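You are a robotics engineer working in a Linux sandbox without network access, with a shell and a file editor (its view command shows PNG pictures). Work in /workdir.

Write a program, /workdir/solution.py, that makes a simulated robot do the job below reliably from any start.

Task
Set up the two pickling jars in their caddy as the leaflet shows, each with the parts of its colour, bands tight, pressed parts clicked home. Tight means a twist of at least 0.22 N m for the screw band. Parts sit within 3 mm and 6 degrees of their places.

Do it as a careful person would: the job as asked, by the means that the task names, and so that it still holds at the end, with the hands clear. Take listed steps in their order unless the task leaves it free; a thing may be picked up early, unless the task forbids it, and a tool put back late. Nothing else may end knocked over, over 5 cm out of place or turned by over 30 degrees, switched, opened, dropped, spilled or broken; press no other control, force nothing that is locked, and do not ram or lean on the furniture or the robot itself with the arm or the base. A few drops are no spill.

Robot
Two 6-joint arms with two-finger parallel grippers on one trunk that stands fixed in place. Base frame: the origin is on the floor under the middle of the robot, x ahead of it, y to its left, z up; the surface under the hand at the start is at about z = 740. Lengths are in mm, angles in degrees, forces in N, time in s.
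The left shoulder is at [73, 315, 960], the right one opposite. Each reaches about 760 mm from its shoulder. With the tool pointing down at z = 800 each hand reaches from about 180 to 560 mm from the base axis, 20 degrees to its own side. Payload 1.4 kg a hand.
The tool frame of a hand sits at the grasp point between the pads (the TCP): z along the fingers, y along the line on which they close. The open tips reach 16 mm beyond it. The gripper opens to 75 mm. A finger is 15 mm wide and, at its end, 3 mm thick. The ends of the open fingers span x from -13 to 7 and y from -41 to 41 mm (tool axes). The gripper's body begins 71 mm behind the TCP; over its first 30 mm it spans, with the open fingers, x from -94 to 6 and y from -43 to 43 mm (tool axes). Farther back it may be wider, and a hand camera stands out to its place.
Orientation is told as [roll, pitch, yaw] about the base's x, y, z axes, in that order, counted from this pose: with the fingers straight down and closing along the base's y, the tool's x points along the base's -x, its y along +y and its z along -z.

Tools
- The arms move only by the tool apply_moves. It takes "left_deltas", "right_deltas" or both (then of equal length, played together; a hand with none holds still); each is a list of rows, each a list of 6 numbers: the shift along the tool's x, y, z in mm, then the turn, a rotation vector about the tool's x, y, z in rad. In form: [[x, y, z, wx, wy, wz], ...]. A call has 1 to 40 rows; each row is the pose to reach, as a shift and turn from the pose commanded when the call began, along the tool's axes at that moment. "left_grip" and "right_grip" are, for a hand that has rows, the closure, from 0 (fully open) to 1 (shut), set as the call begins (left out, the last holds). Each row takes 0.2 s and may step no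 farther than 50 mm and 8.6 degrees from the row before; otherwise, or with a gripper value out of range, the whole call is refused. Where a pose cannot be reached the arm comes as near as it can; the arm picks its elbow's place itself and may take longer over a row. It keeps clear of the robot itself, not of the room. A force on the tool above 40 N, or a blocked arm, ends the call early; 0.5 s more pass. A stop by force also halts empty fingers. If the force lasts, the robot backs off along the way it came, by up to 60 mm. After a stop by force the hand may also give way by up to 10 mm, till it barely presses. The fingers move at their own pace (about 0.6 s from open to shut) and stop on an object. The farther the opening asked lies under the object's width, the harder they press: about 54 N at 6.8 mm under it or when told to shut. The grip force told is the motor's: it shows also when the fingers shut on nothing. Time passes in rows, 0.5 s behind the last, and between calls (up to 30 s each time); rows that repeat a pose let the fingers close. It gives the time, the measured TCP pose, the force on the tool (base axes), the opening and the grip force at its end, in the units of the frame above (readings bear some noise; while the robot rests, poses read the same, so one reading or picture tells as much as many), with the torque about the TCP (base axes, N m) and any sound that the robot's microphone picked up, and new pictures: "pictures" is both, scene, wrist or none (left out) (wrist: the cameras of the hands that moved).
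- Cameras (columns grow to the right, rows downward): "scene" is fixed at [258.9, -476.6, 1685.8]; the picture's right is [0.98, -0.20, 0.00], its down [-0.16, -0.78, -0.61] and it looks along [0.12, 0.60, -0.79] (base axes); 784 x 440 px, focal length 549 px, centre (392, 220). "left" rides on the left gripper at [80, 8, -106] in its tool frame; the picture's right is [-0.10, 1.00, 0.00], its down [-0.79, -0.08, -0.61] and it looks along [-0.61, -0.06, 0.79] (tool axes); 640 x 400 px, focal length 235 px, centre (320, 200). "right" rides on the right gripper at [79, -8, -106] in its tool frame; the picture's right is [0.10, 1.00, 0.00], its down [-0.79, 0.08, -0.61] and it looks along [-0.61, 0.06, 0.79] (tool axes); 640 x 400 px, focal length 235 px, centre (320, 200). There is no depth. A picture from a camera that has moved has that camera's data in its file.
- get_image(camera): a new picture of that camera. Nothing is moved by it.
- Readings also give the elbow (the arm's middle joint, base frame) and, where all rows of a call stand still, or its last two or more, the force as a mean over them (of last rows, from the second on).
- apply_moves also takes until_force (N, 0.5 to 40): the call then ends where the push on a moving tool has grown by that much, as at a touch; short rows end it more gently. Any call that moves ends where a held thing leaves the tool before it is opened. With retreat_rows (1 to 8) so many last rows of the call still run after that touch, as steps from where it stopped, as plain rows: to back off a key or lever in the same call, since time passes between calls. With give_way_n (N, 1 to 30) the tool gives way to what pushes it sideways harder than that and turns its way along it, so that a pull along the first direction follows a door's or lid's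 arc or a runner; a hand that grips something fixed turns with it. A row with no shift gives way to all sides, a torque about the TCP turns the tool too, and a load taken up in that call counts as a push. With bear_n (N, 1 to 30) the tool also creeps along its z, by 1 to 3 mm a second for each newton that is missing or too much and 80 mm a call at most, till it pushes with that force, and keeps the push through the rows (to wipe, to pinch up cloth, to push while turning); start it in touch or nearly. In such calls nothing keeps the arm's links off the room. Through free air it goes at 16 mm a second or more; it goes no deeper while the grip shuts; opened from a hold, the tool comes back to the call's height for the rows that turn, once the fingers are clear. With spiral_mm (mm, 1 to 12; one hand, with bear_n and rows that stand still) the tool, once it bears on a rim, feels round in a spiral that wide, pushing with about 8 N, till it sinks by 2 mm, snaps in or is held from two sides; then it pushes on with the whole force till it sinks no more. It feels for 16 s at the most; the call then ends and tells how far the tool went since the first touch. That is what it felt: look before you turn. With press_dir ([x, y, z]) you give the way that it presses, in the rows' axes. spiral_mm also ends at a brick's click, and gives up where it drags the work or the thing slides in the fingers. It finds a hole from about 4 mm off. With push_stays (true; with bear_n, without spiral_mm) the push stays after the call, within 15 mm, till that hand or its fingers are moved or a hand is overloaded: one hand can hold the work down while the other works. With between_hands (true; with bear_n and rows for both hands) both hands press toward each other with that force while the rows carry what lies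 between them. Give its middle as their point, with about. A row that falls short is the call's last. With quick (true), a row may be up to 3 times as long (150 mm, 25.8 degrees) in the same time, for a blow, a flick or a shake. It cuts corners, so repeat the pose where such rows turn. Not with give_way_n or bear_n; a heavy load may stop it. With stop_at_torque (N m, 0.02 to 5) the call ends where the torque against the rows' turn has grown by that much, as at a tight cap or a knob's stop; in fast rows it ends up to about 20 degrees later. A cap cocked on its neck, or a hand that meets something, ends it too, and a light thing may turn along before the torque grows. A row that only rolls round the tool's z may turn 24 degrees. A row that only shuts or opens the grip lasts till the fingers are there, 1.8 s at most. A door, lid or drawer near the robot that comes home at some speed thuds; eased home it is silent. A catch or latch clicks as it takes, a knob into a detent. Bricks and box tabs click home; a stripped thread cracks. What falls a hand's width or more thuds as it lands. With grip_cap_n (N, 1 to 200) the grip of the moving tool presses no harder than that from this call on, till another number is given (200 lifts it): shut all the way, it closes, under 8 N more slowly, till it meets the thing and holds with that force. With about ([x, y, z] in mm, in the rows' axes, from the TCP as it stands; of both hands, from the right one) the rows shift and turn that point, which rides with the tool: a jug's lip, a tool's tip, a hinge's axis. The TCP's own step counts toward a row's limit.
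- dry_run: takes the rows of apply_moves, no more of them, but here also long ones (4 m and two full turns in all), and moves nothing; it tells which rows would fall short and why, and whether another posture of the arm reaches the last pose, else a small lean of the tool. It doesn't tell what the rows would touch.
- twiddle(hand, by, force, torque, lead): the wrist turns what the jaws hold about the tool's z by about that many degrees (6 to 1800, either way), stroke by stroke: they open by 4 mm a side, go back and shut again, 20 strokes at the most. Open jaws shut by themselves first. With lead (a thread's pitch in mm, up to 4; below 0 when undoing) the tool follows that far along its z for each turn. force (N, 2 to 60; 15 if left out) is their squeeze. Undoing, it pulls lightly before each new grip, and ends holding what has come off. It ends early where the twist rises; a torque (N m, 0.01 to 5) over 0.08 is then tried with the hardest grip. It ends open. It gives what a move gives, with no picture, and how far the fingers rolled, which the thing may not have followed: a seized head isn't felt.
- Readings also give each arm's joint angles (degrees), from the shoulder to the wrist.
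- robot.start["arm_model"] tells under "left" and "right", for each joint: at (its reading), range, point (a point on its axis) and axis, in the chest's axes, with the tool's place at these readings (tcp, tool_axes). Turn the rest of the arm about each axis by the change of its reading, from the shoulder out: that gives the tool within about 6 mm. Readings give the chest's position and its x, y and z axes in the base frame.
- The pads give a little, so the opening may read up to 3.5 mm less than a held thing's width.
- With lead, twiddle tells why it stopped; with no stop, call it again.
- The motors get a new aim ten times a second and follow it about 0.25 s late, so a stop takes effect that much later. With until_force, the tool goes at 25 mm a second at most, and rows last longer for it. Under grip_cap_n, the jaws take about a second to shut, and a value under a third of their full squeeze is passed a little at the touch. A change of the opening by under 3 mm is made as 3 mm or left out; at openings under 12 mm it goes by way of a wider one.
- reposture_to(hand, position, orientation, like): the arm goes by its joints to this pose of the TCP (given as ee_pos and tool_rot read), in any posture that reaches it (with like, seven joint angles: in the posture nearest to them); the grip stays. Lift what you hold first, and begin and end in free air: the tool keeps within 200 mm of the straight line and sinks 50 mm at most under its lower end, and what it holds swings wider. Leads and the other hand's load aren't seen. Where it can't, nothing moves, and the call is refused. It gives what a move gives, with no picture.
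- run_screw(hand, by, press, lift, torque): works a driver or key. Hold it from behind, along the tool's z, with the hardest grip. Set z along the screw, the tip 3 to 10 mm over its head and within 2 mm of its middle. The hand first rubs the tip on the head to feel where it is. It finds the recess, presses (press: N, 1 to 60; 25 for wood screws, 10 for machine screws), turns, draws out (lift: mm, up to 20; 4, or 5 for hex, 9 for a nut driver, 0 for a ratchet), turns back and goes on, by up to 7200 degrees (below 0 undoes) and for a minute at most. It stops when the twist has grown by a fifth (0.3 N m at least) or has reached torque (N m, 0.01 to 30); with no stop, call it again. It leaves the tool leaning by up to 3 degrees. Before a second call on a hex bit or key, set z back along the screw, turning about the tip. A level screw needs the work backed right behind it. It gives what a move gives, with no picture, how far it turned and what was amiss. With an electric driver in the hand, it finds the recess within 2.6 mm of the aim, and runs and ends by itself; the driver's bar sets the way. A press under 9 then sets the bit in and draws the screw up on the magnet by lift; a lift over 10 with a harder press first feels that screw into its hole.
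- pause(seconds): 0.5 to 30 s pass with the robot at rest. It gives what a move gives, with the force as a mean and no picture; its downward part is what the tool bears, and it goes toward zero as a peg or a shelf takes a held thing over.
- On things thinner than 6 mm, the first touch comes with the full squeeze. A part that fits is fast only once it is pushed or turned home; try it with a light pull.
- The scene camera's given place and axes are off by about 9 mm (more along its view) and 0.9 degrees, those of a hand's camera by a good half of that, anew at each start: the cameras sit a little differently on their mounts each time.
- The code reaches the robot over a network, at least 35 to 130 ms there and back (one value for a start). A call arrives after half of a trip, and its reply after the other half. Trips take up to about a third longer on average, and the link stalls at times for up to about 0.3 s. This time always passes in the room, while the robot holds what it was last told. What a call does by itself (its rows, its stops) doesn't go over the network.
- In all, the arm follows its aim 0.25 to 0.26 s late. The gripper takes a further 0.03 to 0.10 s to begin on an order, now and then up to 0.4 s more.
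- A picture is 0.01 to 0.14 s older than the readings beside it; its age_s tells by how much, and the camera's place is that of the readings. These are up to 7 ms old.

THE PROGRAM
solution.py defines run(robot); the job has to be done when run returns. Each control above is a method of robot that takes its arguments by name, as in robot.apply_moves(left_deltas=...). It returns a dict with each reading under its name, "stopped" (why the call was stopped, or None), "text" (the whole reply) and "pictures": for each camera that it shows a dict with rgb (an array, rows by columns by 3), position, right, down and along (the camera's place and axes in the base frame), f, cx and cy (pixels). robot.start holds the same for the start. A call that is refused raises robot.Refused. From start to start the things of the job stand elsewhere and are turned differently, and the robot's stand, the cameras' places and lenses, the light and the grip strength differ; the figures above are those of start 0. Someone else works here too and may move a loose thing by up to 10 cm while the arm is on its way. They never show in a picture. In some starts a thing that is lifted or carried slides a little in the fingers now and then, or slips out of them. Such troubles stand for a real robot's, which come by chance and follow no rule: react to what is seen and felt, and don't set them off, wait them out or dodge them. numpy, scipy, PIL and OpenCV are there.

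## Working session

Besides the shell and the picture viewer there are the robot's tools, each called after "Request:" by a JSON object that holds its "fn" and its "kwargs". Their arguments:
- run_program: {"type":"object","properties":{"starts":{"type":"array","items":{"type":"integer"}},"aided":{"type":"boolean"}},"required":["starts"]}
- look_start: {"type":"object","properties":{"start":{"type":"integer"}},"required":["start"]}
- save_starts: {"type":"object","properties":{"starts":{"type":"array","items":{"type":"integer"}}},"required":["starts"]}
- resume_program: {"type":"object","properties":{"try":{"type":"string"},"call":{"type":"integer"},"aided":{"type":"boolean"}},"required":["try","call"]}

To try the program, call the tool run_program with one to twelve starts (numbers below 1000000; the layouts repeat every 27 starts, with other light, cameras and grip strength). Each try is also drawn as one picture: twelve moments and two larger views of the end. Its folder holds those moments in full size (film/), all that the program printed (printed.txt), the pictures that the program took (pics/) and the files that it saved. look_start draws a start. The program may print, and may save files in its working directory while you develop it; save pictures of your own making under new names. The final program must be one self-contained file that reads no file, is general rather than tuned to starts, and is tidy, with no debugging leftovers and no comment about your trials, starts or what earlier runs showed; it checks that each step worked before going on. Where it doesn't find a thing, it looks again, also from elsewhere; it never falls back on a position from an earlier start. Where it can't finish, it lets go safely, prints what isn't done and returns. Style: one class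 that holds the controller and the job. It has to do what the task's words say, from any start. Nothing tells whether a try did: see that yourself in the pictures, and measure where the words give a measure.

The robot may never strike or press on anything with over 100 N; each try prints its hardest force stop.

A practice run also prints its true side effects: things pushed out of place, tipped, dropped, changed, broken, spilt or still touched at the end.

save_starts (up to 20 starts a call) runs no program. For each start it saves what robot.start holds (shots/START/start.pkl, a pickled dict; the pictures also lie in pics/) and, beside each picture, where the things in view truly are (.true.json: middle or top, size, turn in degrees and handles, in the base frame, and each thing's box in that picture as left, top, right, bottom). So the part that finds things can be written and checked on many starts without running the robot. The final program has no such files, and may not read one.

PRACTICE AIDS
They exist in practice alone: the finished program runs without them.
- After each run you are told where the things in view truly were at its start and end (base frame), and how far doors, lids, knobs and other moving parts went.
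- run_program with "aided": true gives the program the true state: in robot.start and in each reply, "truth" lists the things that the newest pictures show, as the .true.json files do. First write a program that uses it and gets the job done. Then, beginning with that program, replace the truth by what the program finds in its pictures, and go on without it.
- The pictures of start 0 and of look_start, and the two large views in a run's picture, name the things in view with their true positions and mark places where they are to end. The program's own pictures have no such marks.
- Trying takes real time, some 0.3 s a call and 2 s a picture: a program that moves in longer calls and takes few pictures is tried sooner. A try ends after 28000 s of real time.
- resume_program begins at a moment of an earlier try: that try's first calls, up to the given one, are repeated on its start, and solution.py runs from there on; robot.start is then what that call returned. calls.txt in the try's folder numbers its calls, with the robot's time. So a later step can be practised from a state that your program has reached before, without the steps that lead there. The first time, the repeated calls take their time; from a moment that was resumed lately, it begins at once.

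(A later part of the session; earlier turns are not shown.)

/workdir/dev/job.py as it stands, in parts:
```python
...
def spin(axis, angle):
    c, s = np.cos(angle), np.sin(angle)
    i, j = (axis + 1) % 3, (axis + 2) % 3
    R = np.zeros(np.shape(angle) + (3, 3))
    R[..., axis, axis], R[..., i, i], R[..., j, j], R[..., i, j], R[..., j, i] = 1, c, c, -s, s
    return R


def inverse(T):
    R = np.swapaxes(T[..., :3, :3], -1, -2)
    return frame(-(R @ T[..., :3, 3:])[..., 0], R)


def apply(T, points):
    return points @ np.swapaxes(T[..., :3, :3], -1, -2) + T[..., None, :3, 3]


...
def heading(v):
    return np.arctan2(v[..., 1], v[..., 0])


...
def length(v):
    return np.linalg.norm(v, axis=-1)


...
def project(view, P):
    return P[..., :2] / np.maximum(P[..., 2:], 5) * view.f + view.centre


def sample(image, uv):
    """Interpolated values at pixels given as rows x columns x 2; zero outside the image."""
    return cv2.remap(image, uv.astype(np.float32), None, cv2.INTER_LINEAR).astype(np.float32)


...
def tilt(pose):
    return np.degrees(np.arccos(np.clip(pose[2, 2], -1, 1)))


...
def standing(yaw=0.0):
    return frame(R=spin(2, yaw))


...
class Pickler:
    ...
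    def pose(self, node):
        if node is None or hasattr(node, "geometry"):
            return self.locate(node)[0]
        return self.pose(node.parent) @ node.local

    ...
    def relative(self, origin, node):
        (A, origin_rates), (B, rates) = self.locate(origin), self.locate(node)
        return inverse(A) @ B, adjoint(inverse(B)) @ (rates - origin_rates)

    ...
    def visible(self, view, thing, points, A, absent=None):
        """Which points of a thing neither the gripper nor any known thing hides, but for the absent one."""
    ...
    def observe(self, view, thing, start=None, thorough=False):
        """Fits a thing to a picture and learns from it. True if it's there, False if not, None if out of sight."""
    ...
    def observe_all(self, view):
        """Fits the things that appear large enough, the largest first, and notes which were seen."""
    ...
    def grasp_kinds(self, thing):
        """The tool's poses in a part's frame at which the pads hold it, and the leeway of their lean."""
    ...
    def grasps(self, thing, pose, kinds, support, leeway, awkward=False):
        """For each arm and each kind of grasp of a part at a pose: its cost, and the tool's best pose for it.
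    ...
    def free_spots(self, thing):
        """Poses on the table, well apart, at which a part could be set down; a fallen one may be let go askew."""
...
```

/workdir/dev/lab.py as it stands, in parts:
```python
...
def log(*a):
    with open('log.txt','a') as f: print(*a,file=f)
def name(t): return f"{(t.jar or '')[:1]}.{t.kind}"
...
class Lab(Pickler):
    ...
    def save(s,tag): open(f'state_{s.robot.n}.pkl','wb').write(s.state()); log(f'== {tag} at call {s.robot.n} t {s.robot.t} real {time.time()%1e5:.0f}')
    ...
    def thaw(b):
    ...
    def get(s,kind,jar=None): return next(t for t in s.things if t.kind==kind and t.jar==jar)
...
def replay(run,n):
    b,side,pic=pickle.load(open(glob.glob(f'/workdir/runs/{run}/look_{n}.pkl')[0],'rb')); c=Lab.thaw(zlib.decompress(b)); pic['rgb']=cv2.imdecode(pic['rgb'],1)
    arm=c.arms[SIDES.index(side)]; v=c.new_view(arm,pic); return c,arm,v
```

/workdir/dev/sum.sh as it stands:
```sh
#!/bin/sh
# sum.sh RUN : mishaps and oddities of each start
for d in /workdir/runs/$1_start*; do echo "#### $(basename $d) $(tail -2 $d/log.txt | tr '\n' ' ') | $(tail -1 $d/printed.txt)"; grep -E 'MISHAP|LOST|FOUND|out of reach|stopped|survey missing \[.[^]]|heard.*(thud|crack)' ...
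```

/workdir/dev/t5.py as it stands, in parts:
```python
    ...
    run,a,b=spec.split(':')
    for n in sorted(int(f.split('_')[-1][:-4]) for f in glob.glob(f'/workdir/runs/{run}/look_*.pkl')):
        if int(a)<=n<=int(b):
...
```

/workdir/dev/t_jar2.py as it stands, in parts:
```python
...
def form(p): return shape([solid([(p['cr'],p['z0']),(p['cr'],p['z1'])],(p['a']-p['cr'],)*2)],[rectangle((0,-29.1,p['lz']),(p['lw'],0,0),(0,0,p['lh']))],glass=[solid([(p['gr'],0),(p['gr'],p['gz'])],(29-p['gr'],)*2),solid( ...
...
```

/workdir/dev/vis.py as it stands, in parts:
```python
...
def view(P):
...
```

Request:
{"fn": "run_program", "kwargs": {"starts": [66,72,73,74,75,76,77,78]}}

```text
start 66: the program ran to its end; ended at 1942 s after 1187 calls; force stops 0; side effects: none; picture: runs/036_start66/film.png
truly, at the start (base frame, mm): jar caddy middle [425.0, -129.0, 757.0], turned -91.0 degrees; cabbage jar middle [503.0, 47.0, 791.0], turned -6.0 degrees; pickle weight middle [214.0, -240.0, 754.0], turned -33.0 degrees; purple jar lid middle [420.0, 74.0, 749.0], turned -142.0 degrees; float bell middle [526.0, -22.0, 755.0], turned -12.0 degrees; carrot jar middle [514.0, -306.0, 791.0], turned 103.0 degrees; pickle weight middle [207.0, -368.0, 754.0], turned 167.0 degrees; orange jar lid middle [313.0, -380.0, 749.0], turned 54.0 degrees; float bell middle [515.0, -542.0, 755.0], turned -21.0 degrees; wooden tamper middle [238.0, -154.0, 803.0], turned -91.0 degrees; screw band middle [327.0, 139.0, 747.0], turned -32.0 degrees; purple grommet middle [318.0, -87.0, 748.0], turned -130.0 degrees; purple airlock middle [426.0, 260.0, 756.0], turned 75.0 degrees; purple dust cap middle [260.0, -72.0, 747.0], turned 171.0 degrees; screw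 band middle [373.0, -519.0, 747.0], turned -91.0 degrees; orange grommet middle [378.0, -309.0, 748.0], turned 18.0 degrees
truly, at the end (base frame, mm): jar caddy middle [424.0, -129.0, 757.0], turned -92.0 degrees; cabbage jar middle [427.0, -61.0, 801.0], turned -92.0 degrees; pickle weight middle [427.0, -60.0, 837.0], turned -91.0 degrees; purple jar lid middle [427.0, -62.0, 856.0], turned -96.0 degrees; float bell middle [429.0, -62.0, 901.0], turned 9.0 degrees; carrot jar middle [422.0, -197.0, 801.0], turned -92.0 degrees; pickle weight middle [423.0, -198.0, 837.0], turned -83.0 degrees; orange jar lid middle [421.0, -196.0, 856.0], turned 97.0 degrees; float bell middle [421.0, -198.0, 901.0], turned 21.0 degrees; wooden tamper middle [425.0, -130.0, 802.0], turned -3.0 degrees; screw band middle [427.0, -61.0, 849.0], turned -142.0 degrees; purple grommet middle [427.0, -62.0, 866.0], turned -159.0 degrees; purple airlock middle [427.0, -62.0, 890.0], turned 138.0 degrees; purple dust cap middle [427.0, -62.0, 916.0], turned 96.0 degrees; screw band middle [422.0, -197.0, 849.0], turned -153.0 degrees; orange grommet middle [421.0, -196.0, 866.0], turned 37.0 degrees
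orange jar: stopped in row 5 (right hand): the held thing left the tool; the commanded pose is now the measured one
orange airlock: stopped in row 16 (left hand): the arm was blocked; the commanded pose is now the measured one
purple bell: the fingers missed it
purple bell: the fingers missed it
purple bell: the fingers missed it
purple bell: the fingers missed it
purple bell: the fingers missed it
tamper: stopped in row 18 (right hand): the held thing left the tool; the commanded pose is now the measured one
Both jars are set up.

start 72: the program ran to its end; ended at 1406 s after 866 calls; force stops 0; side effects: none; picture: runs/036_start72/film.png
truly, at the start (base frame, mm): jar caddy middle [472.0, -146.0, 757.0], turned -94.0 degrees; cabbage jar middle [629.0, -42.0, 791.0], turned -89.0 degrees; pickle weight middle [318.0, 178.0, 754.0], turned -90.0 degrees; purple jar lid middle [343.0, 1.0, 749.0], turned -135.0 degrees; float bell middle [681.0, 152.0, 755.0], turned -35.0 degrees; carrot jar middle [398.0, -480.0, 791.0], turned -45.0 degrees; pickle weight middle [608.0, -151.0, 754.0], turned 106.0 degrees; orange jar lid middle [333.0, -79.0, 749.0], turned -13.0 degrees; float bell middle [304.0, -441.0, 755.0], turned 151.0 degrees; wooden tamper middle [351.0, -225.0, 803.0], turned -103.0 degrees; screw band middle [479.0, 101.0, 747.0], turned 93.0 degrees; purple grommet middle [566.0, 18.0, 748.0], turned -32.0 degrees; purple airlock middle [400.0, 223.0, 756.0], turned 2.0 degrees; purple dust cap middle [315.0, 91.0, 747.0], turned -48.0 degrees; screw band middle [409.0, -346.0, 747.0], turned 74.0 degrees; orange grommet middle [473.0, -350.0, 748.0], turned 78.0 degrees
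truly, at the end (base frame, mm): jar caddy middle [471.0, -146.0, 757.0], turned -93.0 degrees; cabbage jar middle [475.0, -78.0, 801.0], turned -94.0 degrees; pickle weight middle [475.0, -79.0, 837.0], turned -124.0 degrees; purple jar lid middle [475.0, -78.0, 856.0], turned -156.0 degrees; float bell middle [476.0, -77.0, 901.0], turned -55.0 degrees; carrot jar middle [467.0, -214.0, 801.0], turned -95.0 degrees; pickle weight middle [467.0, -216.0, 837.0], turned 117.0 degrees; orange jar lid middle [467.0, -214.0, 856.0], turned -48.0 degrees; float bell middle [466.0, -214.0, 901.0], turned -154.0 degrees; wooden tamper middle [470.0, -146.0, 802.0], turned -120.0 degrees; screw band middle [475.0, -78.0, 849.0], turned -6.0 degrees; purple grommet middle [475.0, -78.0, 866.0], turned -42.0 degrees; purple airlock middle [475.0, -78.0, 890.0], turned -138.0 degrees; purple dust cap middle [475.0, -78.0, 916.0], turned -70.0 degrees; screw band middle [467.0, -214.0, 849.0], turned -25.0 degrees; orange grommet middle [467.0, -214.0, 866.0], turned 84.0 degrees
purple grommet: stopped in row 8 (left hand): the arm was blocked (hand on something outside); the commanded pose is now the measured one
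Both jars are set up.

start 73: the program ran to its end; ended at 1648 s after 1065 calls; force stops 0; side effects: none; picture: runs/036_start73/film.png
truly, at the start (base frame, mm): jar caddy middle [381.0, -28.0, 757.0], turned -176.0 degrees; cabbage jar middle [490.0, 102.0, 791.0], turned 85.0 degrees; pickle weight middle [283.0, 214.0, 754.0], turned 82.0 degrees; purple jar lid middle [571.0, -117.0, 749.0], turned -161.0 degrees; float bell middle [257.0, 94.0, 755.0], turned -49.0 degrees; carrot jar middle [481.0, -164.0, 791.0], turned 134.0 degrees; pickle weight middle [531.0, -286.0, 754.0], turned -83.0 degrees; orange jar lid middle [601.0, -507.0, 749.0], turned -61.0 degrees; float bell middle [434.0, -513.0, 755.0], turned -15.0 degrees; wooden tamper middle [383.0, -156.0, 803.0], turned -115.0 degrees; screw band middle [382.0, 93.0, 747.0], turned -42.0 degrees; purple grommet middle [394.0, 307.0, 748.0], turned 142.0 degrees; purple airlock middle [593.0, 151.0, 756.0], turned 8.0 degrees; purple dust cap middle [395.0, 188.0, 747.0], turned 120.0 degrees; screw band middle [280.0, -187.0, 747.0], turned -63.0 degrees; orange grommet middle [570.0, -337.0, 748.0], turned -99.0 degrees
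truly, at the end (base frame, mm): jar caddy middle [380.0, -27.0, 757.0], turned -176.0 degrees; cabbage jar middle [448.0, -23.0, 801.0], turned -176.0 degrees; pickle weight middle [448.0, -22.0, 837.0], turned 43.0 degrees; purple jar lid middle [447.0, -22.0, 856.0], turned -143.0 degrees; float bell middle [447.0, -22.0, 901.0], turned -85.0 degrees; carrot jar middle [312.0, -32.0, 801.0], turned -177.0 degrees; pickle weight middle [314.0, -32.0, 837.0], turned -35.0 degrees; orange jar lid middle [312.0, -31.0, 856.0], turned 9.0 degrees; float bell middle [314.0, -32.0, 901.0], turned 62.0 degrees; wooden tamper middle [379.0, -26.0, 802.0], turned -155.0 degrees; screw band middle [448.0, -23.0, 849.0], turned -134.0 degrees; purple grommet middle [447.0, -22.0, 866.0], turned 104.0 degrees; purple airlock middle [447.0, -22.0, 890.0], turned 179.0 degrees; purple dust cap middle [447.0, -22.0, 916.0], turned 99.0 degrees; screw band middle [312.0, -32.0, 849.0], turned 156.0 degrees; orange grommet middle [312.0, -31.0, 866.0], turned -64.0 degrees
purple airlock: things stand otherwise than planned
purple airlock: it isn't seen where it was
Both jars are set up.

start 74: the program ran to its end; ended at 1812 s after 1078 calls; force stops 0; side effects: none; picture: runs/036_start74/film.png
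truly, at the start (base frame, mm): jar caddy middle [463.0, -40.0, 757.0], turned 89.0 degrees; cabbage jar middle [586.0, 92.0, 791.0], turned -51.0 degrees; pickle weight middle [333.0, 80.0, 754.0], turned 164.0 degrees; purple jar lid middle [478.0, 280.0, 749.0], turned 75.0 degrees; float bell middle [506.0, 402.0, 755.0], turned -169.0 degrees; carrot jar middle [583.0, -212.0, 791.0], turned -155.0 degrees; pickle weight middle [573.0, -15.0, 754.0], turned -47.0 degrees; orange jar lid middle [369.0, -314.0, 749.0], turned -64.0 degrees; float bell middle [330.0, -211.0, 755.0], turned -62.0 degrees; wooden tamper middle [352.0, -107.0, 803.0], turned -75.0 degrees; screw band middle [326.0, 371.0, 747.0], turned 79.0 degrees; purple grommet middle [281.0, -44.0, 748.0], turned -35.0 degrees; purple airlock middle [440.0, 389.0, 756.0], turned 171.0 degrees; purple dust cap middle [385.0, 161.0, 747.0], turned -102.0 degrees; screw band middle [479.0, -317.0, 747.0], turned 74.0 degrees; orange grommet middle [480.0, -385.0, 748.0], turned -63.0 degrees
truly, at the end (base frame, mm): jar caddy middle [463.0, -40.0, 757.0], turned 89.0 degrees; cabbage jar middle [461.0, -107.0, 801.0], turned 87.0 degrees; pickle weight middle [463.0, 27.0, 837.0], turned 177.0 degrees; purple jar lid middle [460.0, -107.0, 856.0], turned 21.0 degrees; float bell middle [464.0, 28.0, 901.0], turned 144.0 degrees; carrot jar middle [464.0, 28.0, 801.0], turned 86.0 degrees; pickle weight middle [462.0, -107.0, 837.0], turned -94.0 degrees; orange jar lid middle [465.0, 28.0, 856.0], turned -37.0 degrees; float bell middle [460.0, -107.0, 901.0], turned -67.0 degrees; wooden tamper middle [462.0, -39.0, 802.0], turned -105.0 degrees; screw band middle [464.0, 28.0, 849.0],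 turned -63.0 degrees; purple grommet middle [460.0, -107.0, 866.0], turned -71.0 degrees; purple airlock middle [460.0, -107.0, 890.0], turned 125.0 degrees; purple dust cap middle [460.0, -107.0, 916.0], turned -137.0 degrees; screw band middle [461.0, -107.0, 849.0], turned 8.0 degrees; orange grommet middle [465.0, 28.0, 866.0], turned -8.0 degrees
orange jar: it doesn't go in
orange jar: it isn't seen where it was
Both jars are set up.

start 75: the program ran to its end; ended at 1795 s after 1086 calls; force stops 0; side effects: none; picture: runs/036_start75/film.png
truly, at the start (base frame, mm): jar caddy middle [444.0, -70.0, 757.0], turned 96.0 degrees; cabbage jar middle [480.0, 123.0, 791.0], turned -103.0 degrees; pickle weight middle [316.0, -237.0, 754.0], turned -59.0 degrees; purple jar lid middle [337.0, 157.0, 749.0], turned -149.0 degrees; float bell middle [251.0, 101.0, 755.0], turned 49.0 degrees; carrot jar middle [488.0, -319.0, 791.0], turned 34.0 degrees; pickle weight middle [317.0, 6.0, 754.0], turned -73.0 degrees; orange jar lid middle [395.0, -299.0, 749.0], turned -127.0 degrees; float bell middle [412.0, -413.0, 755.0], turned 138.0 degrees; wooden tamper middle [318.0, -116.0, 803.0], turned -81.0 degrees; screw band middle [248.0, -22.0, 747.0], turned 179.0 degrees; purple grommet middle [297.0, 256.0, 748.0], turned -11.0 degrees; purple airlock middle [648.0, 289.0, 756.0], turned -142.0 degrees; purple dust cap middle [589.0, 64.0, 747.0], turned 5.0 degrees; screw band middle [531.0, -516.0, 747.0], turned 56.0 degrees; orange grommet middle [640.0, -298.0, 748.0], turned -66.0 degrees
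truly, at the end (base frame, mm): jar caddy middle [442.0, -71.0, 757.0], turned 96.0 degrees; cabbage jar middle [448.0, -138.0, 801.0], turned 96.0 degrees; pickle weight middle [450.0, -138.0, 837.0], turned -83.0 degrees; purple jar lid middle [448.0, -138.0, 856.0], turned 172.0 degrees; carrot jar middle [435.0, -3.0, 801.0], turned 94.0 degrees; orange jar lid middle [435.0, -3.0, 856.0], turned -87.0 degrees; float bell middle [448.0, -138.0, 901.0], turned 173.0 degrees; wooden tamper middle [442.0, -71.0, 802.0], turned -120.0 degrees; screw band middle [435.0, -3.0, 849.0], turned 59.0 degrees; purple grommet middle [448.0, -138.0, 866.0], turned -64.0 degrees; purple airlock middle [448.0, -138.0, 890.0], turned -131.0 degrees; purple dust cap middle [448.0, -138.0, 916.0], turned -19.0 degrees; screw band middle [448.0, -138.0, 849.0], turned -3.0 degrees; orange airlock middle [435.0, -3.0, 890.0], turned 153.0 degrees; orange dust cap middle [435.0, -3.0, 916.0], turned 7.0 degrees; airlock rest middle [505.0, -400.0, 751.0], turned -90.0 degrees
purple jar: it doesn't go in
orange band: it can't be found
Both jars are set up.

start 76: the program ran to its end; ended at 1685 s after 1006 calls; force stops 0; side effects: none; picture: runs/036_start76/film.png
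truly, at the start (base frame, mm): jar caddy middle [505.0, -100.0, 757.0], turned -90.0 degrees; cabbage jar middle [552.0, 93.0, 791.0], turned 65.0 degrees; pickle weight middle [415.0, 306.0, 754.0], turned 124.0 degrees; purple jar lid middle [479.0, 212.0, 749.0], turned -104.0 degrees; float bell middle [639.0, 157.0, 755.0], turned 144.0 degrees; carrot jar middle [363.0, -524.0, 791.0], turned 26.0 degrees; pickle weight middle [311.0, 28.0, 754.0], turned -167.0 degrees; orange jar lid middle [367.0, -63.0, 749.0], turned -110.0 degrees; float bell middle [472.0, -344.0, 755.0], turned 149.0 degrees; wooden tamper middle [373.0, -234.0, 803.0], turned -109.0 degrees; screw band middle [370.0, 150.0, 747.0], turned -13.0 degrees; purple grommet middle [288.0, -123.0, 748.0], turned 178.0 degrees; purple airlock middle [503.0, 384.0, 756.0], turned -162.0 degrees; purple dust cap middle [578.0, 280.0, 747.0], turned 134.0 degrees; screw band middle [619.0, -117.0, 747.0], turned 154.0 degrees; orange grommet middle [528.0, -467.0, 748.0], turned 160.0 degrees
truly, at the end (base frame, mm): jar caddy middle [505.0, -100.0, 757.0], turned -90.0 degrees; cabbage jar middle [505.0, -32.0, 801.0], turned -92.0 degrees; pickle weight middle [504.0, -33.0, 837.0], turned 93.0 degrees; purple jar lid middle [505.0, -32.0, 856.0], turned -136.0 degrees; float bell middle [505.0, -32.0, 901.0], turned 128.0 degrees; carrot jar middle [505.0, -168.0, 801.0], turned -93.0 degrees; pickle weight middle [503.0, -168.0, 837.0], turned 160.0 degrees; orange jar lid middle [505.0, -168.0, 856.0], turned -137.0 degrees; float bell middle [504.0, -168.0, 901.0], turned 168.0 degrees; wooden tamper middle [504.0, -101.0, 802.0], turned -123.0 degrees; screw band middle [505.0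, -32.0, 849.0], turned -140.0 degrees; purple grommet middle [505.0, -32.0, 866.0], turned 140.0 degrees; purple airlock middle [505.0, -32.0, 890.0], turned 168.0 degrees; purple dust cap middle [505.0, -32.0, 916.0], turned 103.0 degrees; screw band middle [505.0, -168.0, 849.0], turned 78.0 degrees; orange grommet middle [505.0, -168.0, 866.0], turned 171.0 degrees
Both jars are set up.

start 77: the program ran to its end; ended at 1000 s after 576 calls; force stops 0; side effects: none; picture: runs/036_start77/film.png
truly, at the start (base frame, mm): jar caddy middle [545.0, -111.0, 757.0], turned -85.0 degrees; cabbage jar middle [690.0, 156.0, 791.0], turned 10.0 degrees; pickle weight middle [494.0, 283.0, 754.0], turned -173.0 degrees; purple jar lid middle [398.0, 179.0, 749.0], turned -99.0 degrees; float bell middle [353.0, 29.0, 755.0], turned -2.0 degrees; carrot jar middle [378.0, -561.0, 791.0], turned -104.0 degrees; pickle weight middle [501.0, -347.0, 754.0], turned -107.0 degrees; orange jar lid middle [365.0, -339.0, 749.0], turned 62.0 degrees; float bell middle [370.0, -220.0, 755.0], turned -3.0 degrees; wooden tamper middle [313.0, -182.0, 803.0], turned -105.0 degrees; screw band middle [417.0, 54.0, 747.0], turned 75.0 degrees; purple grommet middle [322.0, 196.0, 748.0], turned 4.0 degrees; purple airlock middle [406.0, -116.0, 756.0], turned 176.0 degrees; purple dust cap middle [638.0, 242.0, 747.0], turned 145.0 degrees; screw band middle [311.0, -85.0, 747.0], turned -48.0 degrees; orange grommet middle [646.0, -293.0, 748.0], turned -75.0 degrees
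truly, at the end (base frame, mm): jar caddy middle [545.0, -112.0, 757.0], turned -85.0 degrees; cabbage jar middle [538.0, -44.0, 801.0], turned -87.0 degrees; pickle weight middle [537.0, -44.0, 837.0], turned 145.0 degrees; purple jar lid middle [538.0, -44.0, 856.0], turned -126.0 degrees; carrot jar middle [551.0, -179.0, 801.0], turned 93.0 degrees; pickle weight middle [549.0, -179.0, 837.0], turned -88.0 degrees; orange jar lid middle [550.0, -180.0, 856.0], turned 81.0 degrees; float bell middle [370.0, -220.0, 755.0], turned -3.0 degrees; wooden tamper middle [313.0, -182.0, 803.0], turned -105.0 degrees; screw band middle [538.0, -44.0, 849.0], turned -31.0 degrees; purple grommet middle [529.0, 259.0, 748.0], turned -60.0 degrees; purple airlock middle [406.0, -116.0, 756.0], turned 176.0 degrees; purple dust cap middle [638.0, 242.0, 747.0], turned 145.0 degrees; screw band middle [551.0, -179.0, 849.0], turned 177.0 degrees; orange grommet middle [550.0, -180.0, 866.0], turned -41.0 degrees; orange airlock middle [459.0, -477.0, 756.0], turned 37.0 degrees
orange jar: things stand otherwise than planned
purple grommet: stopped in row 9 (right hand): the held thing left the tool; the commanded pose is now the measured one
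purple grommet: there is no way to take it there
purple grommet: there is no way to take it there
Not done: purple grommet, purple airlock, orange airlock, purple bell, orange bell, purple cap, orange cap, tamper

start 78: the program ran to its end; ended at 1378 s after 858 calls; force stops 0; side effects: none; picture: runs/036_start78/film.png
truly, at the start (base frame, mm): jar caddy middle [519.0, -241.0, 757.0], turned -98.0 degrees; cabbage jar middle [691.0, 93.0, 791.0], turned 23.0 degrees; pickle weight middle [529.0, 229.0, 754.0], turned -171.0 degrees; purple jar lid middle [439.0, -8.0, 749.0], turned 133.0 degrees; float bell middle [639.0, -96.0, 755.0], turned -98.0 degrees; carrot jar middle [394.0, -144.0, 791.0], turned -82.0 degrees; pickle weight middle [364.0, -343.0, 754.0], turned 79.0 degrees; orange jar lid middle [686.0, -518.0, 749.0], turned 85.0 degrees; float bell middle [643.0, -337.0, 755.0], turned 127.0 degrees; wooden tamper middle [332.0, -252.0, 803.0], turned -71.0 degrees; screw band middle [567.0, 3.0, 747.0], turned -106.0 degrees; purple grommet middle [326.0, -130.0, 748.0], turned 13.0 degrees; purple airlock middle [453.0, 279.0, 756.0], turned -18.0 degrees; purple dust cap middle [463.0, 111.0, 747.0], turned -41.0 degrees; screw band middle [308.0, -515.0, 747.0], turned -115.0 degrees; orange grommet middle [467.0, -510.0, 748.0], turned 34.0 degrees
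truly, at the end (base frame, mm): jar caddy middle [518.0, -241.0, 757.0], turned -98.0 degrees; cabbage jar middle [528.0, -174.0, 801.0], turned -100.0 degrees; pickle weight middle [527.0, -175.0, 837.0], turned 132.0 degrees; purple jar lid middle [528.0, -174.0, 856.0], turned 106.0 degrees; float bell middle [529.0, -172.0, 901.0], turned -81.0 degrees; carrot jar middle [509.0, -308.0, 801.0], turned -101.0 degrees; pickle weight middle [508.0, -308.0, 837.0], turned 83.0 degrees; orange jar lid middle [508.0, -308.0, 856.0], turned 103.0 degrees; float bell middle [507.0, -308.0, 901.0], turned 101.0 degrees; wooden tamper middle [518.0, -240.0, 802.0], turned -109.0 degrees; screw band middle [528.0, -174.0, 849.0], turned 148.0 degrees; purple grommet middle [528.0, -174.0, 866.0], turned -3.0 degrees; purple airlock middle [528.0, -174.0, 890.0], turned -142.0 degrees; purple dust cap middle [528.0, -174.0, 916.0], turned -67.0 degrees; screw band middle [509.0, -308.0, 849.0], turned -176.0 degrees; orange grommet middle [508.0, -308.0, 866.0], turned 71.0 degrees
Both jars are set up.
```

```bash
cd /workdir/dev; ./sum.sh 036 190 22 | grep -v 'torque grew'
```

```text
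#### 036_start66 == end at call 1187 t 1941.5 real 31246 cpu 175.40703203  | Both jars are set up.
  look 53 FOUND o.airlock [ 400. -671.  757.]
survey missing []
   [67] stopped in row 5 (right hand): the held thing left the tool
MISHAP [67] o.jar: stopped in row 5 (right hand): the held thing left the tool ['lift', 'glide', 'glide', 'follow', 'send']
  look 75 FOUND o.jar [ 510. -307.  740.]
   [708] heard: snap, pop | stopped in row 16 (left hand): the arm was blocked
MISHAP [708] o.airlock: stopped in row 16 (left hand): the arm was blocked ['g', 'press', 'send']
MISHAP [913] p.bell: the fingers missed it ['pick', 'g', 'close_on']
   [914] stopped in row 3 (right hand): the held thing left the tool
MISHAP [936] p.bell: the fingers missed it ['pick', 'g', 'close_on']
MISHAP [953] p.bell: the fingers missed it ['pick', 'g', 'close_on']
MISHAP [972] p.bell: the fingers missed it ['pick', 'g', 'close_on']
MISHAP [993] p.bell: the fingers missed it ['pick', 'g', 'close_on']
   [1082] stopped in row 18 (right hand): the held thing left the tool
MISHAP [1082] .tamper: stopped in row 18 (right hand): the held thing left the tool ['g', 'insert', 'travel', 'follow', 'send']
  look 1090 FOUND .tamper [ 220. -234.  751.]
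  look 1126 FOUND .tamper [300. 128. 751.]
#### 036_start72 == end at call 866 t 1405.5 real 30809 cpu 109.155783093  | Both jars are set up.
survey missing []
   [401] stopped in row 8 (left hand): the arm was blocked (hand on something outside)
MISHAP [401] p.grommet: stopped in row 8 (left hand): the arm was blocked (hand on something outside) ['g', 'press', 'send']
#### 036_start73 == end at call 1065 t 1647.9 real 31203 cpu 124.173730755  | Both jars are set up.
survey missing []
  look 347 LOST o.band [ 295. -186.  740.]
  look 350 FOUND o.band [ 294. -185.  740.]
MISHAP [666] p.airlock: things stand otherwise than planned ['pick']
MISHAP [671] p.airlock: it isn't seen where it was ['pick', 'sight']
#### 036_start74 == end at call 1078 t 1812.2 real 31126 cpu 195.98552846  | Both jars are set up.
survey missing []
MISHAP [165] o.jar: it doesn't go in ['g', 'insert']
MISHAP [235] o.jar: it isn't seen where it was ['g', 'insert', 'line_up', 'sight']
#### 036_start75 == end at call 1086 t 1794.6 real 31108 cpu 191.653017213  | Both jars are set up.
survey missing ['o.band']
MISHAP [185] p.jar: it doesn't go in ['g', 'insert']
MISHAP [524] o.band: it can't be found ['seek']
  look 535 FOUND o.band [232. -19. 740.]
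#### 036_start76 == end at call 1006 t 1684.5 real 31301 cpu 150.137395391  | Both jars are set up.
survey missing []
#### 036_start77 == end at call 576 t 999.6 real 30242 cpu 81.026981587  | Not done: purple grommet, purple airlock, orange airlock, purple bell, orange bell, purple cap, orange cap, tamper
survey missing []
MISHAP [32] o.jar: things stand otherwise than planned ['pick']
   [550] stopped in row 9 (right hand): the held thing left the tool
MISHAP [550] p.grommet: stopped in row 9 (right hand): the held thing left the tool ['g', 'insert', 'travel', 'follow', 'send']
  look 564 FOUND p.grommet [531. 262. 757.]
MISHAP [569] p.grommet: there is no way to take it there []
MISHAP [575] p.grommet: there is no way to take it there []
#### 036_start78 == end at call 858 t 1378.1 real 30743 cpu 146.375609507  | Both jars are set up.
survey missing []
```

```bash
cd /workdir/dev; grep -vE 'glide|settle' ../runs/036_start77/log.txt | awk '/survey/,/DONE o.jar/' | cut -c1-330 | head -30; grep -vE 'glide|settle' ../runs/036_start77/log.txt | tail -22 | cut -c1-200; grep -h 'DONE ..jar' ../runs/03[156]*/log.txt | sed -E 's/.*tilt [0-9.]+//' | tr '\n' ' '
```

```text
survey missing [] table [ 530. -270.  820.  980.] p.jar[696. 159.] o.jar[ 382. -565.] p.weight[496. 287.] o.weight[ 505. -349.] p.lid[400. 182.] o.lid[ 368. -340.] p.band[419.  56.] o.band[313. -84.] p.grommet[323. 199.] o.grommet[ 650. -293.] p.airlock[ 379. -113.] o.airlock[ 487. -461.] p.bell[355.  31.] o.bell[ 372. -220.] p.
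== o.jar at call 28 t 61.1 real 29223
 plan o.jar right cost 0.4 [ 378. -564.  848.] yaw -13 lean -15 -> seat [ 552. -179.  858.] yaw 6 lean -15 (0.1s)
   look 32: o.jar!(211,0.96,0.48)
MISHAP [32] o.jar: things stand otherwise than planned ['pick']
  recover [32-33]  F [ 0.6 -0.2  0. ] Mz -0.02 w 66.0
== o.jar at call 33 t 91.1 real 29237
  inspect [ 383. -511.  789.]
   look 36:
  inspect [ 377. -515.  789.]
   look 39:
  inspect [ 382. -510.  789.]
   look 42:
 plan o.jar right cost 4.3 [ 384. -508.  848.] yaw -122 lean -25 -> seat [ 555. -183.  858.] yaw 81 lean -25 (0.1s)
   look 45:
   look 47: o.jar(287,0.22,0.61)
  close_on [47-51]  F [-0.7  0.2  2. ] Mz 0.04 w 48.1
   look 53: o.jar(286,0.23,0.70)
 plan o.jar right cost 2.6 held -> seat [ 555. -182.  856.] yaw 82 lean -24 (0.0s)
   look 56: o.jar(285,0.69,0.58) .tamper!(21,0.23,0.40) off [ 6.1 -3.6 32.1] tilt 1.5
   look 64: o.jar(285,0.72,0.60) off [-0.8  0.2 28.9] tilt 0.3
  bear [67-69] 3 off [-0.1 -1.   0.1] tilt 0.3 F [-1.3 -0.8  0.4] Mz 0.0 w 48.1
  bear [69-71] 2 off [ 0.5 -1.2  0.1] tilt 0.4 F [-0.6 -0.1  1.4] Mz 0.03 w 48.1
  insert [53-71] off [ 0.5 -1.2  0.1] tilt 0.4 F [-0.6 -0.1  1.4] Mz 0.03 w 48.1
   look 75: o.jar(208,0.81,0.75)
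  leave [71-75]  F [-1.4 -1.  -1.3] Mz 0.01 w 60.1
== o.jar at call 75 t 180.7 real 29302
 DONE o.jar [ 0.6 -0.4  1.1] tilt 1.0 [ 0. -4.  0. -1.]
   look 559:
  inspect [449. 101. 740.]
   look 562:
  inspect [449. 101. 740.]
   look 564: FOUND p.grommet [531. 262. 757.]
  inspect [531. 262. 748.]
   look 566: p.grommet(85,1.00,0.68)
  inspect [531. 262. 748.]
   look 569:
IDENTIFIED [569] p.grommet [530. 263. 748.] tilt 180.0 yaw -82.0
 plan p.grommet left cost inf [530. 263. 758.] yaw -60 lean -0 -> seat [542. -42. 857.] yaw -27 lean 180 (4.7s)
MISHAP [569] p.grommet: there is no way to take it there []
== p.grommet at call 569 t 957.4 real 30218
  inspect [530. 263. 748.]
   look 572: p.grommet(79,1.00,0.64)
  inspect [531. 262. 748.]
   look 575:
IDENTIFIED [575] p.grommet [530. 262. 748.] tilt 180.0 yaw -107.0
 plan p.grommet left cost inf [530. 263. 758.] yaw -60 lean -0 -> seat [542. -42. 857.] yaw -27 lean 180 (4.6s)
MISHAP [575] p.grommet: there is no way to take it there []
== end at call 576 t 999.6 real 30242
cpu 81.026981587
 [ 4. -4.  0.  0.]  [ 4.  0. -4. -4.]  [ 4.  0.  0. -4.]  [ 4.  -4.  -3.8 -1. ]  [ 4. -2. -4. -4.]  [ 2. -2. -4.  0.]  [ 3.1 -2.  -4.  -4. ]  [ 4. -4.  0. -4.]  [ 4. -4.  0. -4.]  [ 3.2 -4.  -4.   0. ]  [ 4. -4.  0.  0.]  [ 4.  0. -4. -4.]  [ 4. -4.  0. -4.]  [ 4. -4. -2.  0.]  [ 4. -4.  0. -4.]  [ 4. -3.  0.  0.]  [ 4. -4. -4.  0.]  [ 3. -4. -4.  0.]  [ 4.  0. -4. -4.]  [ 0. -4. -4. -4.]  [ 4. -4. -4.  0.]  [ 4.  -2.5 -4.  -4. ]  [ 4. -4.  0.  0.]  [ 0. -4. -4. -4.]  [ 4.  0. -4. -4.]  [ 4. -4.  0. -4.]  [ 4.  0.  0. -4.]  [ 4.  0. -4. -4.]  [ 4.  -4.  -2.  -2.6]  [ 4.  0. -4. -4.]  [ 4. -4.  0. -4.]  [ 4.  0. -4. -4.]  [ 0. -4. -4. -4.]  [ 3. -4. -4.  0.]  [ 1.8 -4.  -4.   0. ]  [ 4.  -2.6 -4.  -4. ]  [ 3.8 -4.  -4.  -4. ]  [ 1. -3. -4.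 -4.]  [ 0. -2. -4. -4.]  [ 4. -2. -4. -4.]  [ 0. -4.  0. -1.]  [ 4.  0. -4. -4.]  [ 4.  0. -4. -4.]  [ 4. -4.  0. -4.] 
```

```bash
cd /workdir/dev; cat > t19.py <<'EOF'
from lab import *
import sys
run=sys.argv[1]; nm=sys.argv[2]
for n in sys.argv[3:]:
    c,arm,v=replay(run,n); t=next(t for t in c.things if name(t)==nm); f=t.faces.copy(); c.observe_all(v)
    print(n,arm.side,c.pose(t)[:2,3].round(),np.degrees(heading(c.pose(t)[:3,0])).round(),f.round(1),t.faces.round(1),t.seen,t.fitted and (t.fitted.count,round(t.fitted.coloured,2),round(t.fitted.support,2)),c.pose(arm.camera)[:3,3].round())
EOF
python t19.py 036_start77 o.jar 32 36 39 42 45 47 53 56 64 75; W=320 python zoom.py o.jar 90 036_start77:32 36 39 42 45 75
```

```text
32 right [ 382. -565.] -103.0 [ 4.  0.  0. -4.] [ 4.  0.  0. -4.] False (225, np.float32(0.26), np.float32(0.15)) [ 264. -548.  967.]
36 right [ 377. -515.] 73.0 [ 0.  0. -2.  0.] [ 0. -1. -2.  0.] True (207, np.float32(0.59), np.float32(0.65)) [ 449. -308.  901.]
39 right [ 382. -510.] 74.0 [ 0. -1. -2.  0.] [ 0. -1. -1. -1.] True (244, np.float32(0.96), np.float32(0.69)) [ 214. -654.  895.]
42 right [ 381. -512.] 73.0 [ 0. -1. -1. -1.] [ 0. -2.  0. -1.] True (237, np.float32(1.0), np.float32(0.68)) [ 269. -330.  898.]
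45 right [ 382. -512.] 73.0 [ 0. -2.  0. -1.] [ 0. -3.  0. -1.] True (255, np.float32(0.27), np.float32(0.66)) [ 443. -392.  944.]
47 right [ 382. -512.] 73.0 [ 0. -3.  0. -1.] [ 0. -4.  0. -1.] True (287, np.float32(0.22), np.float32(0.61)) [ 442. -394.  914.]
53 right [ 382. -512.] 72.0 [ 0. -4.  0. -1.] [ 0. -4.  0. -1.] True (286, np.float32(0.23), np.float32(0.7)) [ 445. -394.  942.]
56 right [ 553. -185.] -85.0 [ 0. -4.  0. -1.] [ 0. -4.  0. -1.] True (285, np.float32(0.69), np.float32(0.58)) [ 547. -312.  954.]
64 right [ 556. -177.] -84.0 [ 0. -4.  0. -1.] [ 0. -4.  0. -1.] True (285, np.float32(0.72), np.float32(0.6)) [ 547. -309.  948.]
75 right [ 555. -179.] -84.0 [ 0. -4.  0. -1.] [ 0. -4.  0. -1.] True (208, np.float32(0.81), np.float32(0.75)) [ 547. -309.  951.]
```

View /workdir/v/a.png

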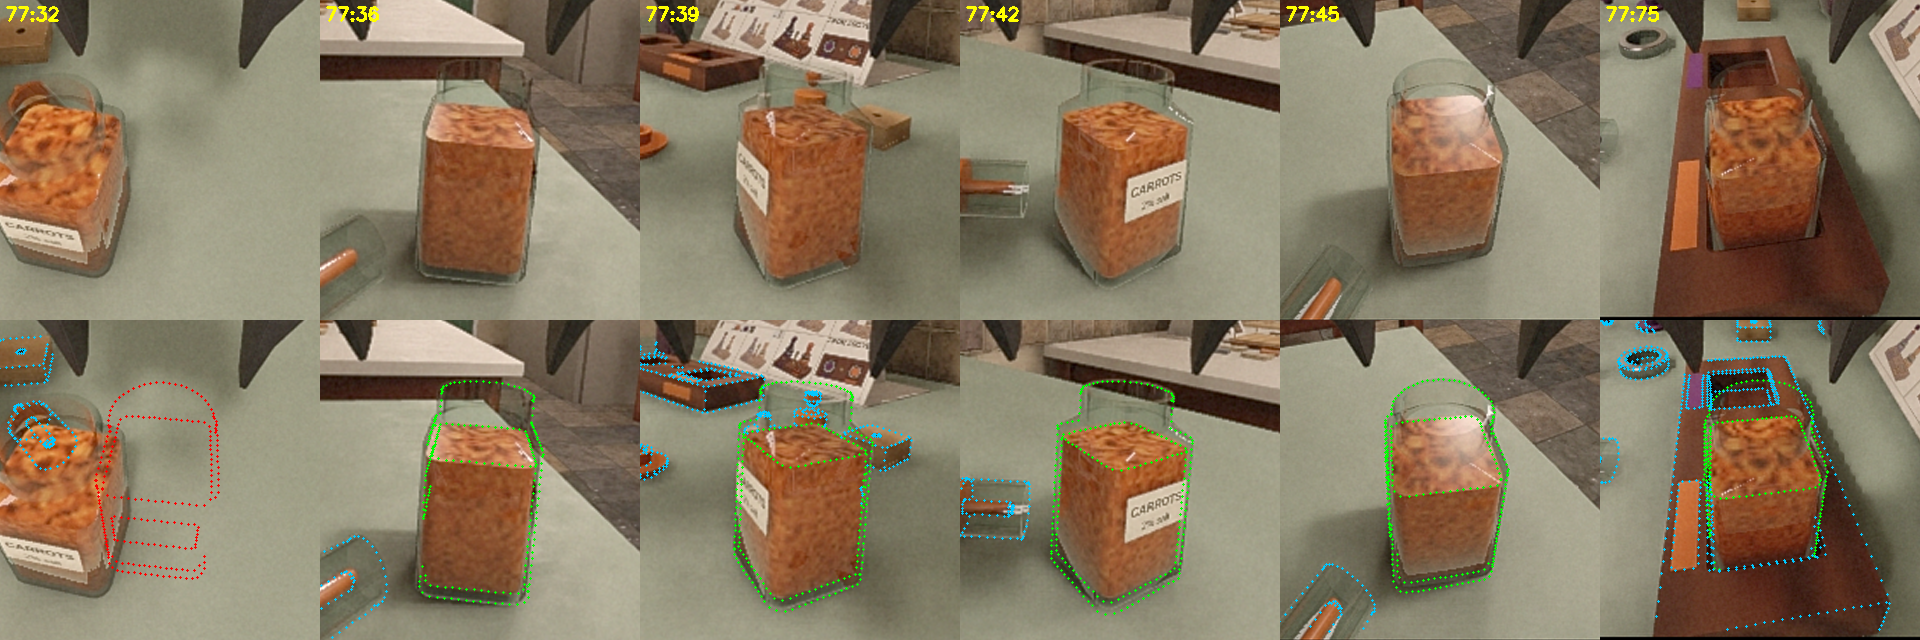

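```bash
cd /workdir/dev; grep -n 'LABEL =' ../src/*.py; cat > t20.py <<'EOF'
from lab import *
c=Lab.thaw(open('/workdir/runs/036_start77/state_569.pkl','rb').read()); t=c.get('grommet','purple')
t.righting=True; t.width=2*t.form.radius; kinds,lee=c.grasp_kinds(t); pose=c.pose(t); print(pose.round(2),t.width)
s=c.grasps(t,pose,kinds,None,lee); P=np.arange(-180,180,5); f=lambda cost:[(a,P[np.isfinite(r)].tolist()) for a,r in zip('LR',cost.reshape(2,-1))]
print('start',f(s.cost)); spots=c.free_spots(t); print(len(spots),{tuple(x[:2,3].round(-1)) for x in spots})
by={}
for x in spots: k=round(tilt(x)); by[k]=np.minimum(by.get(k,np.inf),c.grasps(t,x,kinds,None,lee).cost)
for k,v in by.items(): print(k,f(v))
EOF
python t20.py; cat > t21.py <<'EOF'
from lab import *
import sys,re
out=[]
def rl(s,view,jar):
    A = s.relative(view.arm.camera, jar)[0]
    spots = LABEL + np.array([[[x, 0, z] for x in np.linspace(-16, 16, 13)] for z in range(-24,25,4)])
    for face in range(4):
        eye = inverse(A @ standing(face * np.pi / 2))[:3, 3] - LABEL
        points = spots @ spin(2, face * np.pi / 2).T
        seen = s.visible(view, jar, points.reshape(-1, 3), A).reshape(13, -1)[[2,4,8,10]].all(0)
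        if -eye[1] > 0.3 * length(eye) and seen.sum() > 3:
            L = np.log(sample(view.rgb, project(view, apply(A, points[:, seen])))[..., 1:] + 4).mean(-1)
            cs=np.minimum(np.median(L[2:7]-L[:5],1),np.median(L[6:11]-L[8:],1))
            out.append((cs[2],cs[1:4].max(),cs.max(),jar.fitted.support,jar.jar=='orange',int(run[-2:]),n,face,seen.mean()))
Lab.read_label=rl
for run in sys.argv[1:]:
    for n in sorted(int(f.split('_')[-1][:-4]) for f in glob.glob(f'/workdir/runs/{run}/look_*.pkl'))[12:34]:
        c,arm,v=replay(run,n)
        for j in c.things[:2]:
            if j.known: c.observe(v,j)
o=np.array(out); np.save('/tmp/lab.npy',o); b=[-9,0,.05,.1,.15,.2,.25,.3,.4,.5,.7,9]; print(b)
for col in (0,1):
    for k in range(3): print(col,k,np.histogram(o[o[:,4]==col,k],b)[0])
print(o[(o[:,2]>.15)&(o[:,0]<.25)].round(2))
EOF
timeout 500 python t21.py 036_start66 036_start72 036_start73 036_start74 036_start75 036_start76 036_start77 036_start78 035_start65 035_start67 035_start68
```

```text
../src/b_shapes.py:45:LABEL = np.array([0, -29.1, 49.0])
[[ -1.     0.     0.   530.16]
 [ -0.     1.    -0.   262.61]
 [ -0.    -0.    -1.   756.98]
 [  0.     0.     0.     1.  ]] 22.0
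start [('L', [-180, -175, -170, -165, -160, -155, -150, -145, -140, 135, 140, 145, 150, 155, 160, 165, 170, 175]), ('R', [])]
245 {(np.float64(380.0), np.float64(110.0)), (np.float64(380.0), np.float64(180.0)), (np.float64(390.0), np.float64(340.0)), (np.float64(380.0), np.float64(250.0)), (np.float64(380.0), np.float64(430.0)), (np.float64(370.0), np.float64(340.0)), (np.float64(380.0), np.float64(100.0)), (np.float64(390.0), np.float64(260.0)), (np.float64(380.0), np.float64(350.0)), (np.float64(380.0), np.float64(170.0)), (np.float64(370.0), np.float64(260.0)), (np.float64(380.0), np.float64(420.0)), (np.float64(390.0), np.float64(180.0)), (np.float64(380.0), np.float64(270.0)), (np.float64(380.0), np.float64(90.0)), (np.float64(370.0), np.float64(180.0)), (np.float64(380.0), np.float64(340.0)), (np.float64(380.0), np.float64(410.0)), (np.float64(390.0), np.float64(100.0)), (np.float64(380.0), np.float64(190.0)), (np.float64(370.0), np.float64(100.0)), (np.float64(380.0), np.float64(260.0)), (np.float64(390.0), np.float64(420.0)), (np.float64(380.0), np.float64(330.0)), (np.float64(370.0), np.float64(420.0))}
0 [('L', [-45, -40, -35, -30, -25, -20, -15, -10, -5, 0, 5, 10, 15, 20, 25, 30, 35, 40]), ('R', [-45, -40, -35, -30, -25, -20, -15, -10, -5, 0, 5, 10, 15, 20, 25, 30, 35, 40])]
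56 [('L', [-95, -90, -85, -80, -75, -70, -65, -60, -55, -50, -45, -40, -35, -30, -25, -20, -15, 10, 15, 20, 25, 30, 35, 40, 45, 50, 55, 60, 65, 70, 75, 80, 85, 90, 95]), ('R', [-95, -90, -85, -80, -75, -70, -65, -60, -55, -50, -45, -40, -35, -30, -25, -20, -15, 10, 15, 20, 25, 30, 35, 40, 45, 50, 55, 60, 65, 70, 75, 80, 85, 90, 95])]
90 [('L', [-135, -130, -125, -120, -115, -110, -105, -100, -95, -90, -85, -80, -75, -70, -65, -60, -55, -50, 45, 50, 55, 60, 65, 70, 75, 80, 85, 90, 95, 100, 105, 110, 115, 120, 125, 130]), ('R', [-135, -130, -125, -120, -115, -110, -105, -100, -95, -90, -85, -80, -75, -70, -65, -60, -55, -50, 45, 50, 55, 60, 65, 70, 75, 80, 85, 90, 95, 100, 105, 110, 115, 120, 125, 130])]
10 [('L', [-55, -50, -45, -40, -35, -30, -25, -20, -15, -10, -5, 0, 5, 10, 15, 20, 25, 30, 35, 40, 45, 50]), ('R', [-55, -50, -45, -40, -35, -30, -25, -20, -15, -10, -5, 0, 5, 10, 15, 20, 25, 30, 35, 40, 45, 50])]
19 [('L', [-65, -60, -55, -50, -45, -40, -35, -30, -25, -20, -15, -10, -5, 0, 5, 10, 15, 20, 25, 30, 35, 40, 45, 50, 55, 60]), ('R', [-65, -60, -55, -50, -45, -40, -35, -30, -25, -20, -15, -10, -5, 0, 5, 10, 15, 20, 25, 30, 35, 40, 45, 50, 55, 60])]
[-9, 0, 0.05, 0.1, 0.15, 0.2, 0.25, 0.3, 0.4, 0.5, 0.7, 9]
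0 0 [79 12  2  3  2  1  2  2  1  2 58]
0 1 [57 17 14  4  5  2  0  0  1  4 60]
0 2 [42 18 15  9  7  5  2  1  1  4 60]
1 0 [93  9  8  2  1  2  0  3  4  8 14]
1 1 [64 24 12  7  5  2  0  2  3  5 20]
1 2 [51 27 13 11  5  2  4  3  3  5 20]
[[ -0.1    0.16   0.16   0.66   1.    66.    32.     2.     1.  ]
 [ -0.22  -0.21   0.2    0.52   1.    66.    89.     1.     1.  ]
 [ -0.08   0.15   0.32   0.7    0.    72.    66.     1.     1.  ]
 [  0.16   0.16   0.16   0.47   0.    73.    43.     1.     1.  ]
 [  0.24   0.24   0.24   0.62   0.    75.    75.     0.     1.  ]
 [ -0.18  -0.17   0.18   0.57   0.    75.    95.     2.     1.  ]
 [ -0.07   0.02   0.25   0.6    0.    75.    97.     2.     1.  ]
 [ -0.07  -0.02   0.24   0.62   0.    75.   103.     2.     1.  ]
 [ -0.06   0.17   0.17   0.66   0.    77.   102.     3.     1.  ]
 [ -0.07   0.16   0.16   0.67   0.    77.   104.     3.     1.  ]
 [ -0.21   0.06   0.26   0.67   0.    77.   115.     3.     0.46]
 [ -0.7    0.05   0.29   0.58   1.    77.   120.     1.     1.  ]
 [ -0.35  -0.35   0.27   0.71   1.    77.   122.     0.     1.  ]
 [  0.18   0.18   0.18   0.71   1.    77.   122.     1.     1.  ]
 [ -0.61  -0.05   0.26   0.61   1.    77.   130.     1.     1.  ]
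 [ -0.51  -0.24   0.21   0.69   0.    77.   132.     1.     1.  ]
 [ -0.58   0.02   0.18   0.74   0.    77.   139.     1.     1.  ]
 [ -0.02  -0.02   0.25   0.56   0.    78.    51.     2.     0.54]
 [ -0.65  -0.07   0.2    0.56   0.    78.    51.     3.     0.69]
 [  0.06   0.17   0.35   0.4    1.    78.    87.     0.     1.  ]
 [ -0.13   0.18   0.18   0.91   1.    65.    65.     3.     1.  ]
 [ -0.13  -0.04   0.26   0.74   1.    65.    67.     3.     1.  ]
 [ -0.01   0.18   0.18   0.73   1.    65.    70.     3.     1.  ]
 [  0.11   0.21   0.21   0.54   0.    67.    84.     1.     1.  ]
 [  0.21   0.21   0.21   0.55   1.    67.    84.     0.     1.  ]
 [  0.16   0.16   0.16   0.6    0.    67.    86.     1.     1.  ]
 [  0.25   0.25   0.25   0.62   1.    67.    86.     0.     1.  ]
 [ -0.07   0.35   0.35   0.68   1.    68.    83.     3.     1.  ]]
```

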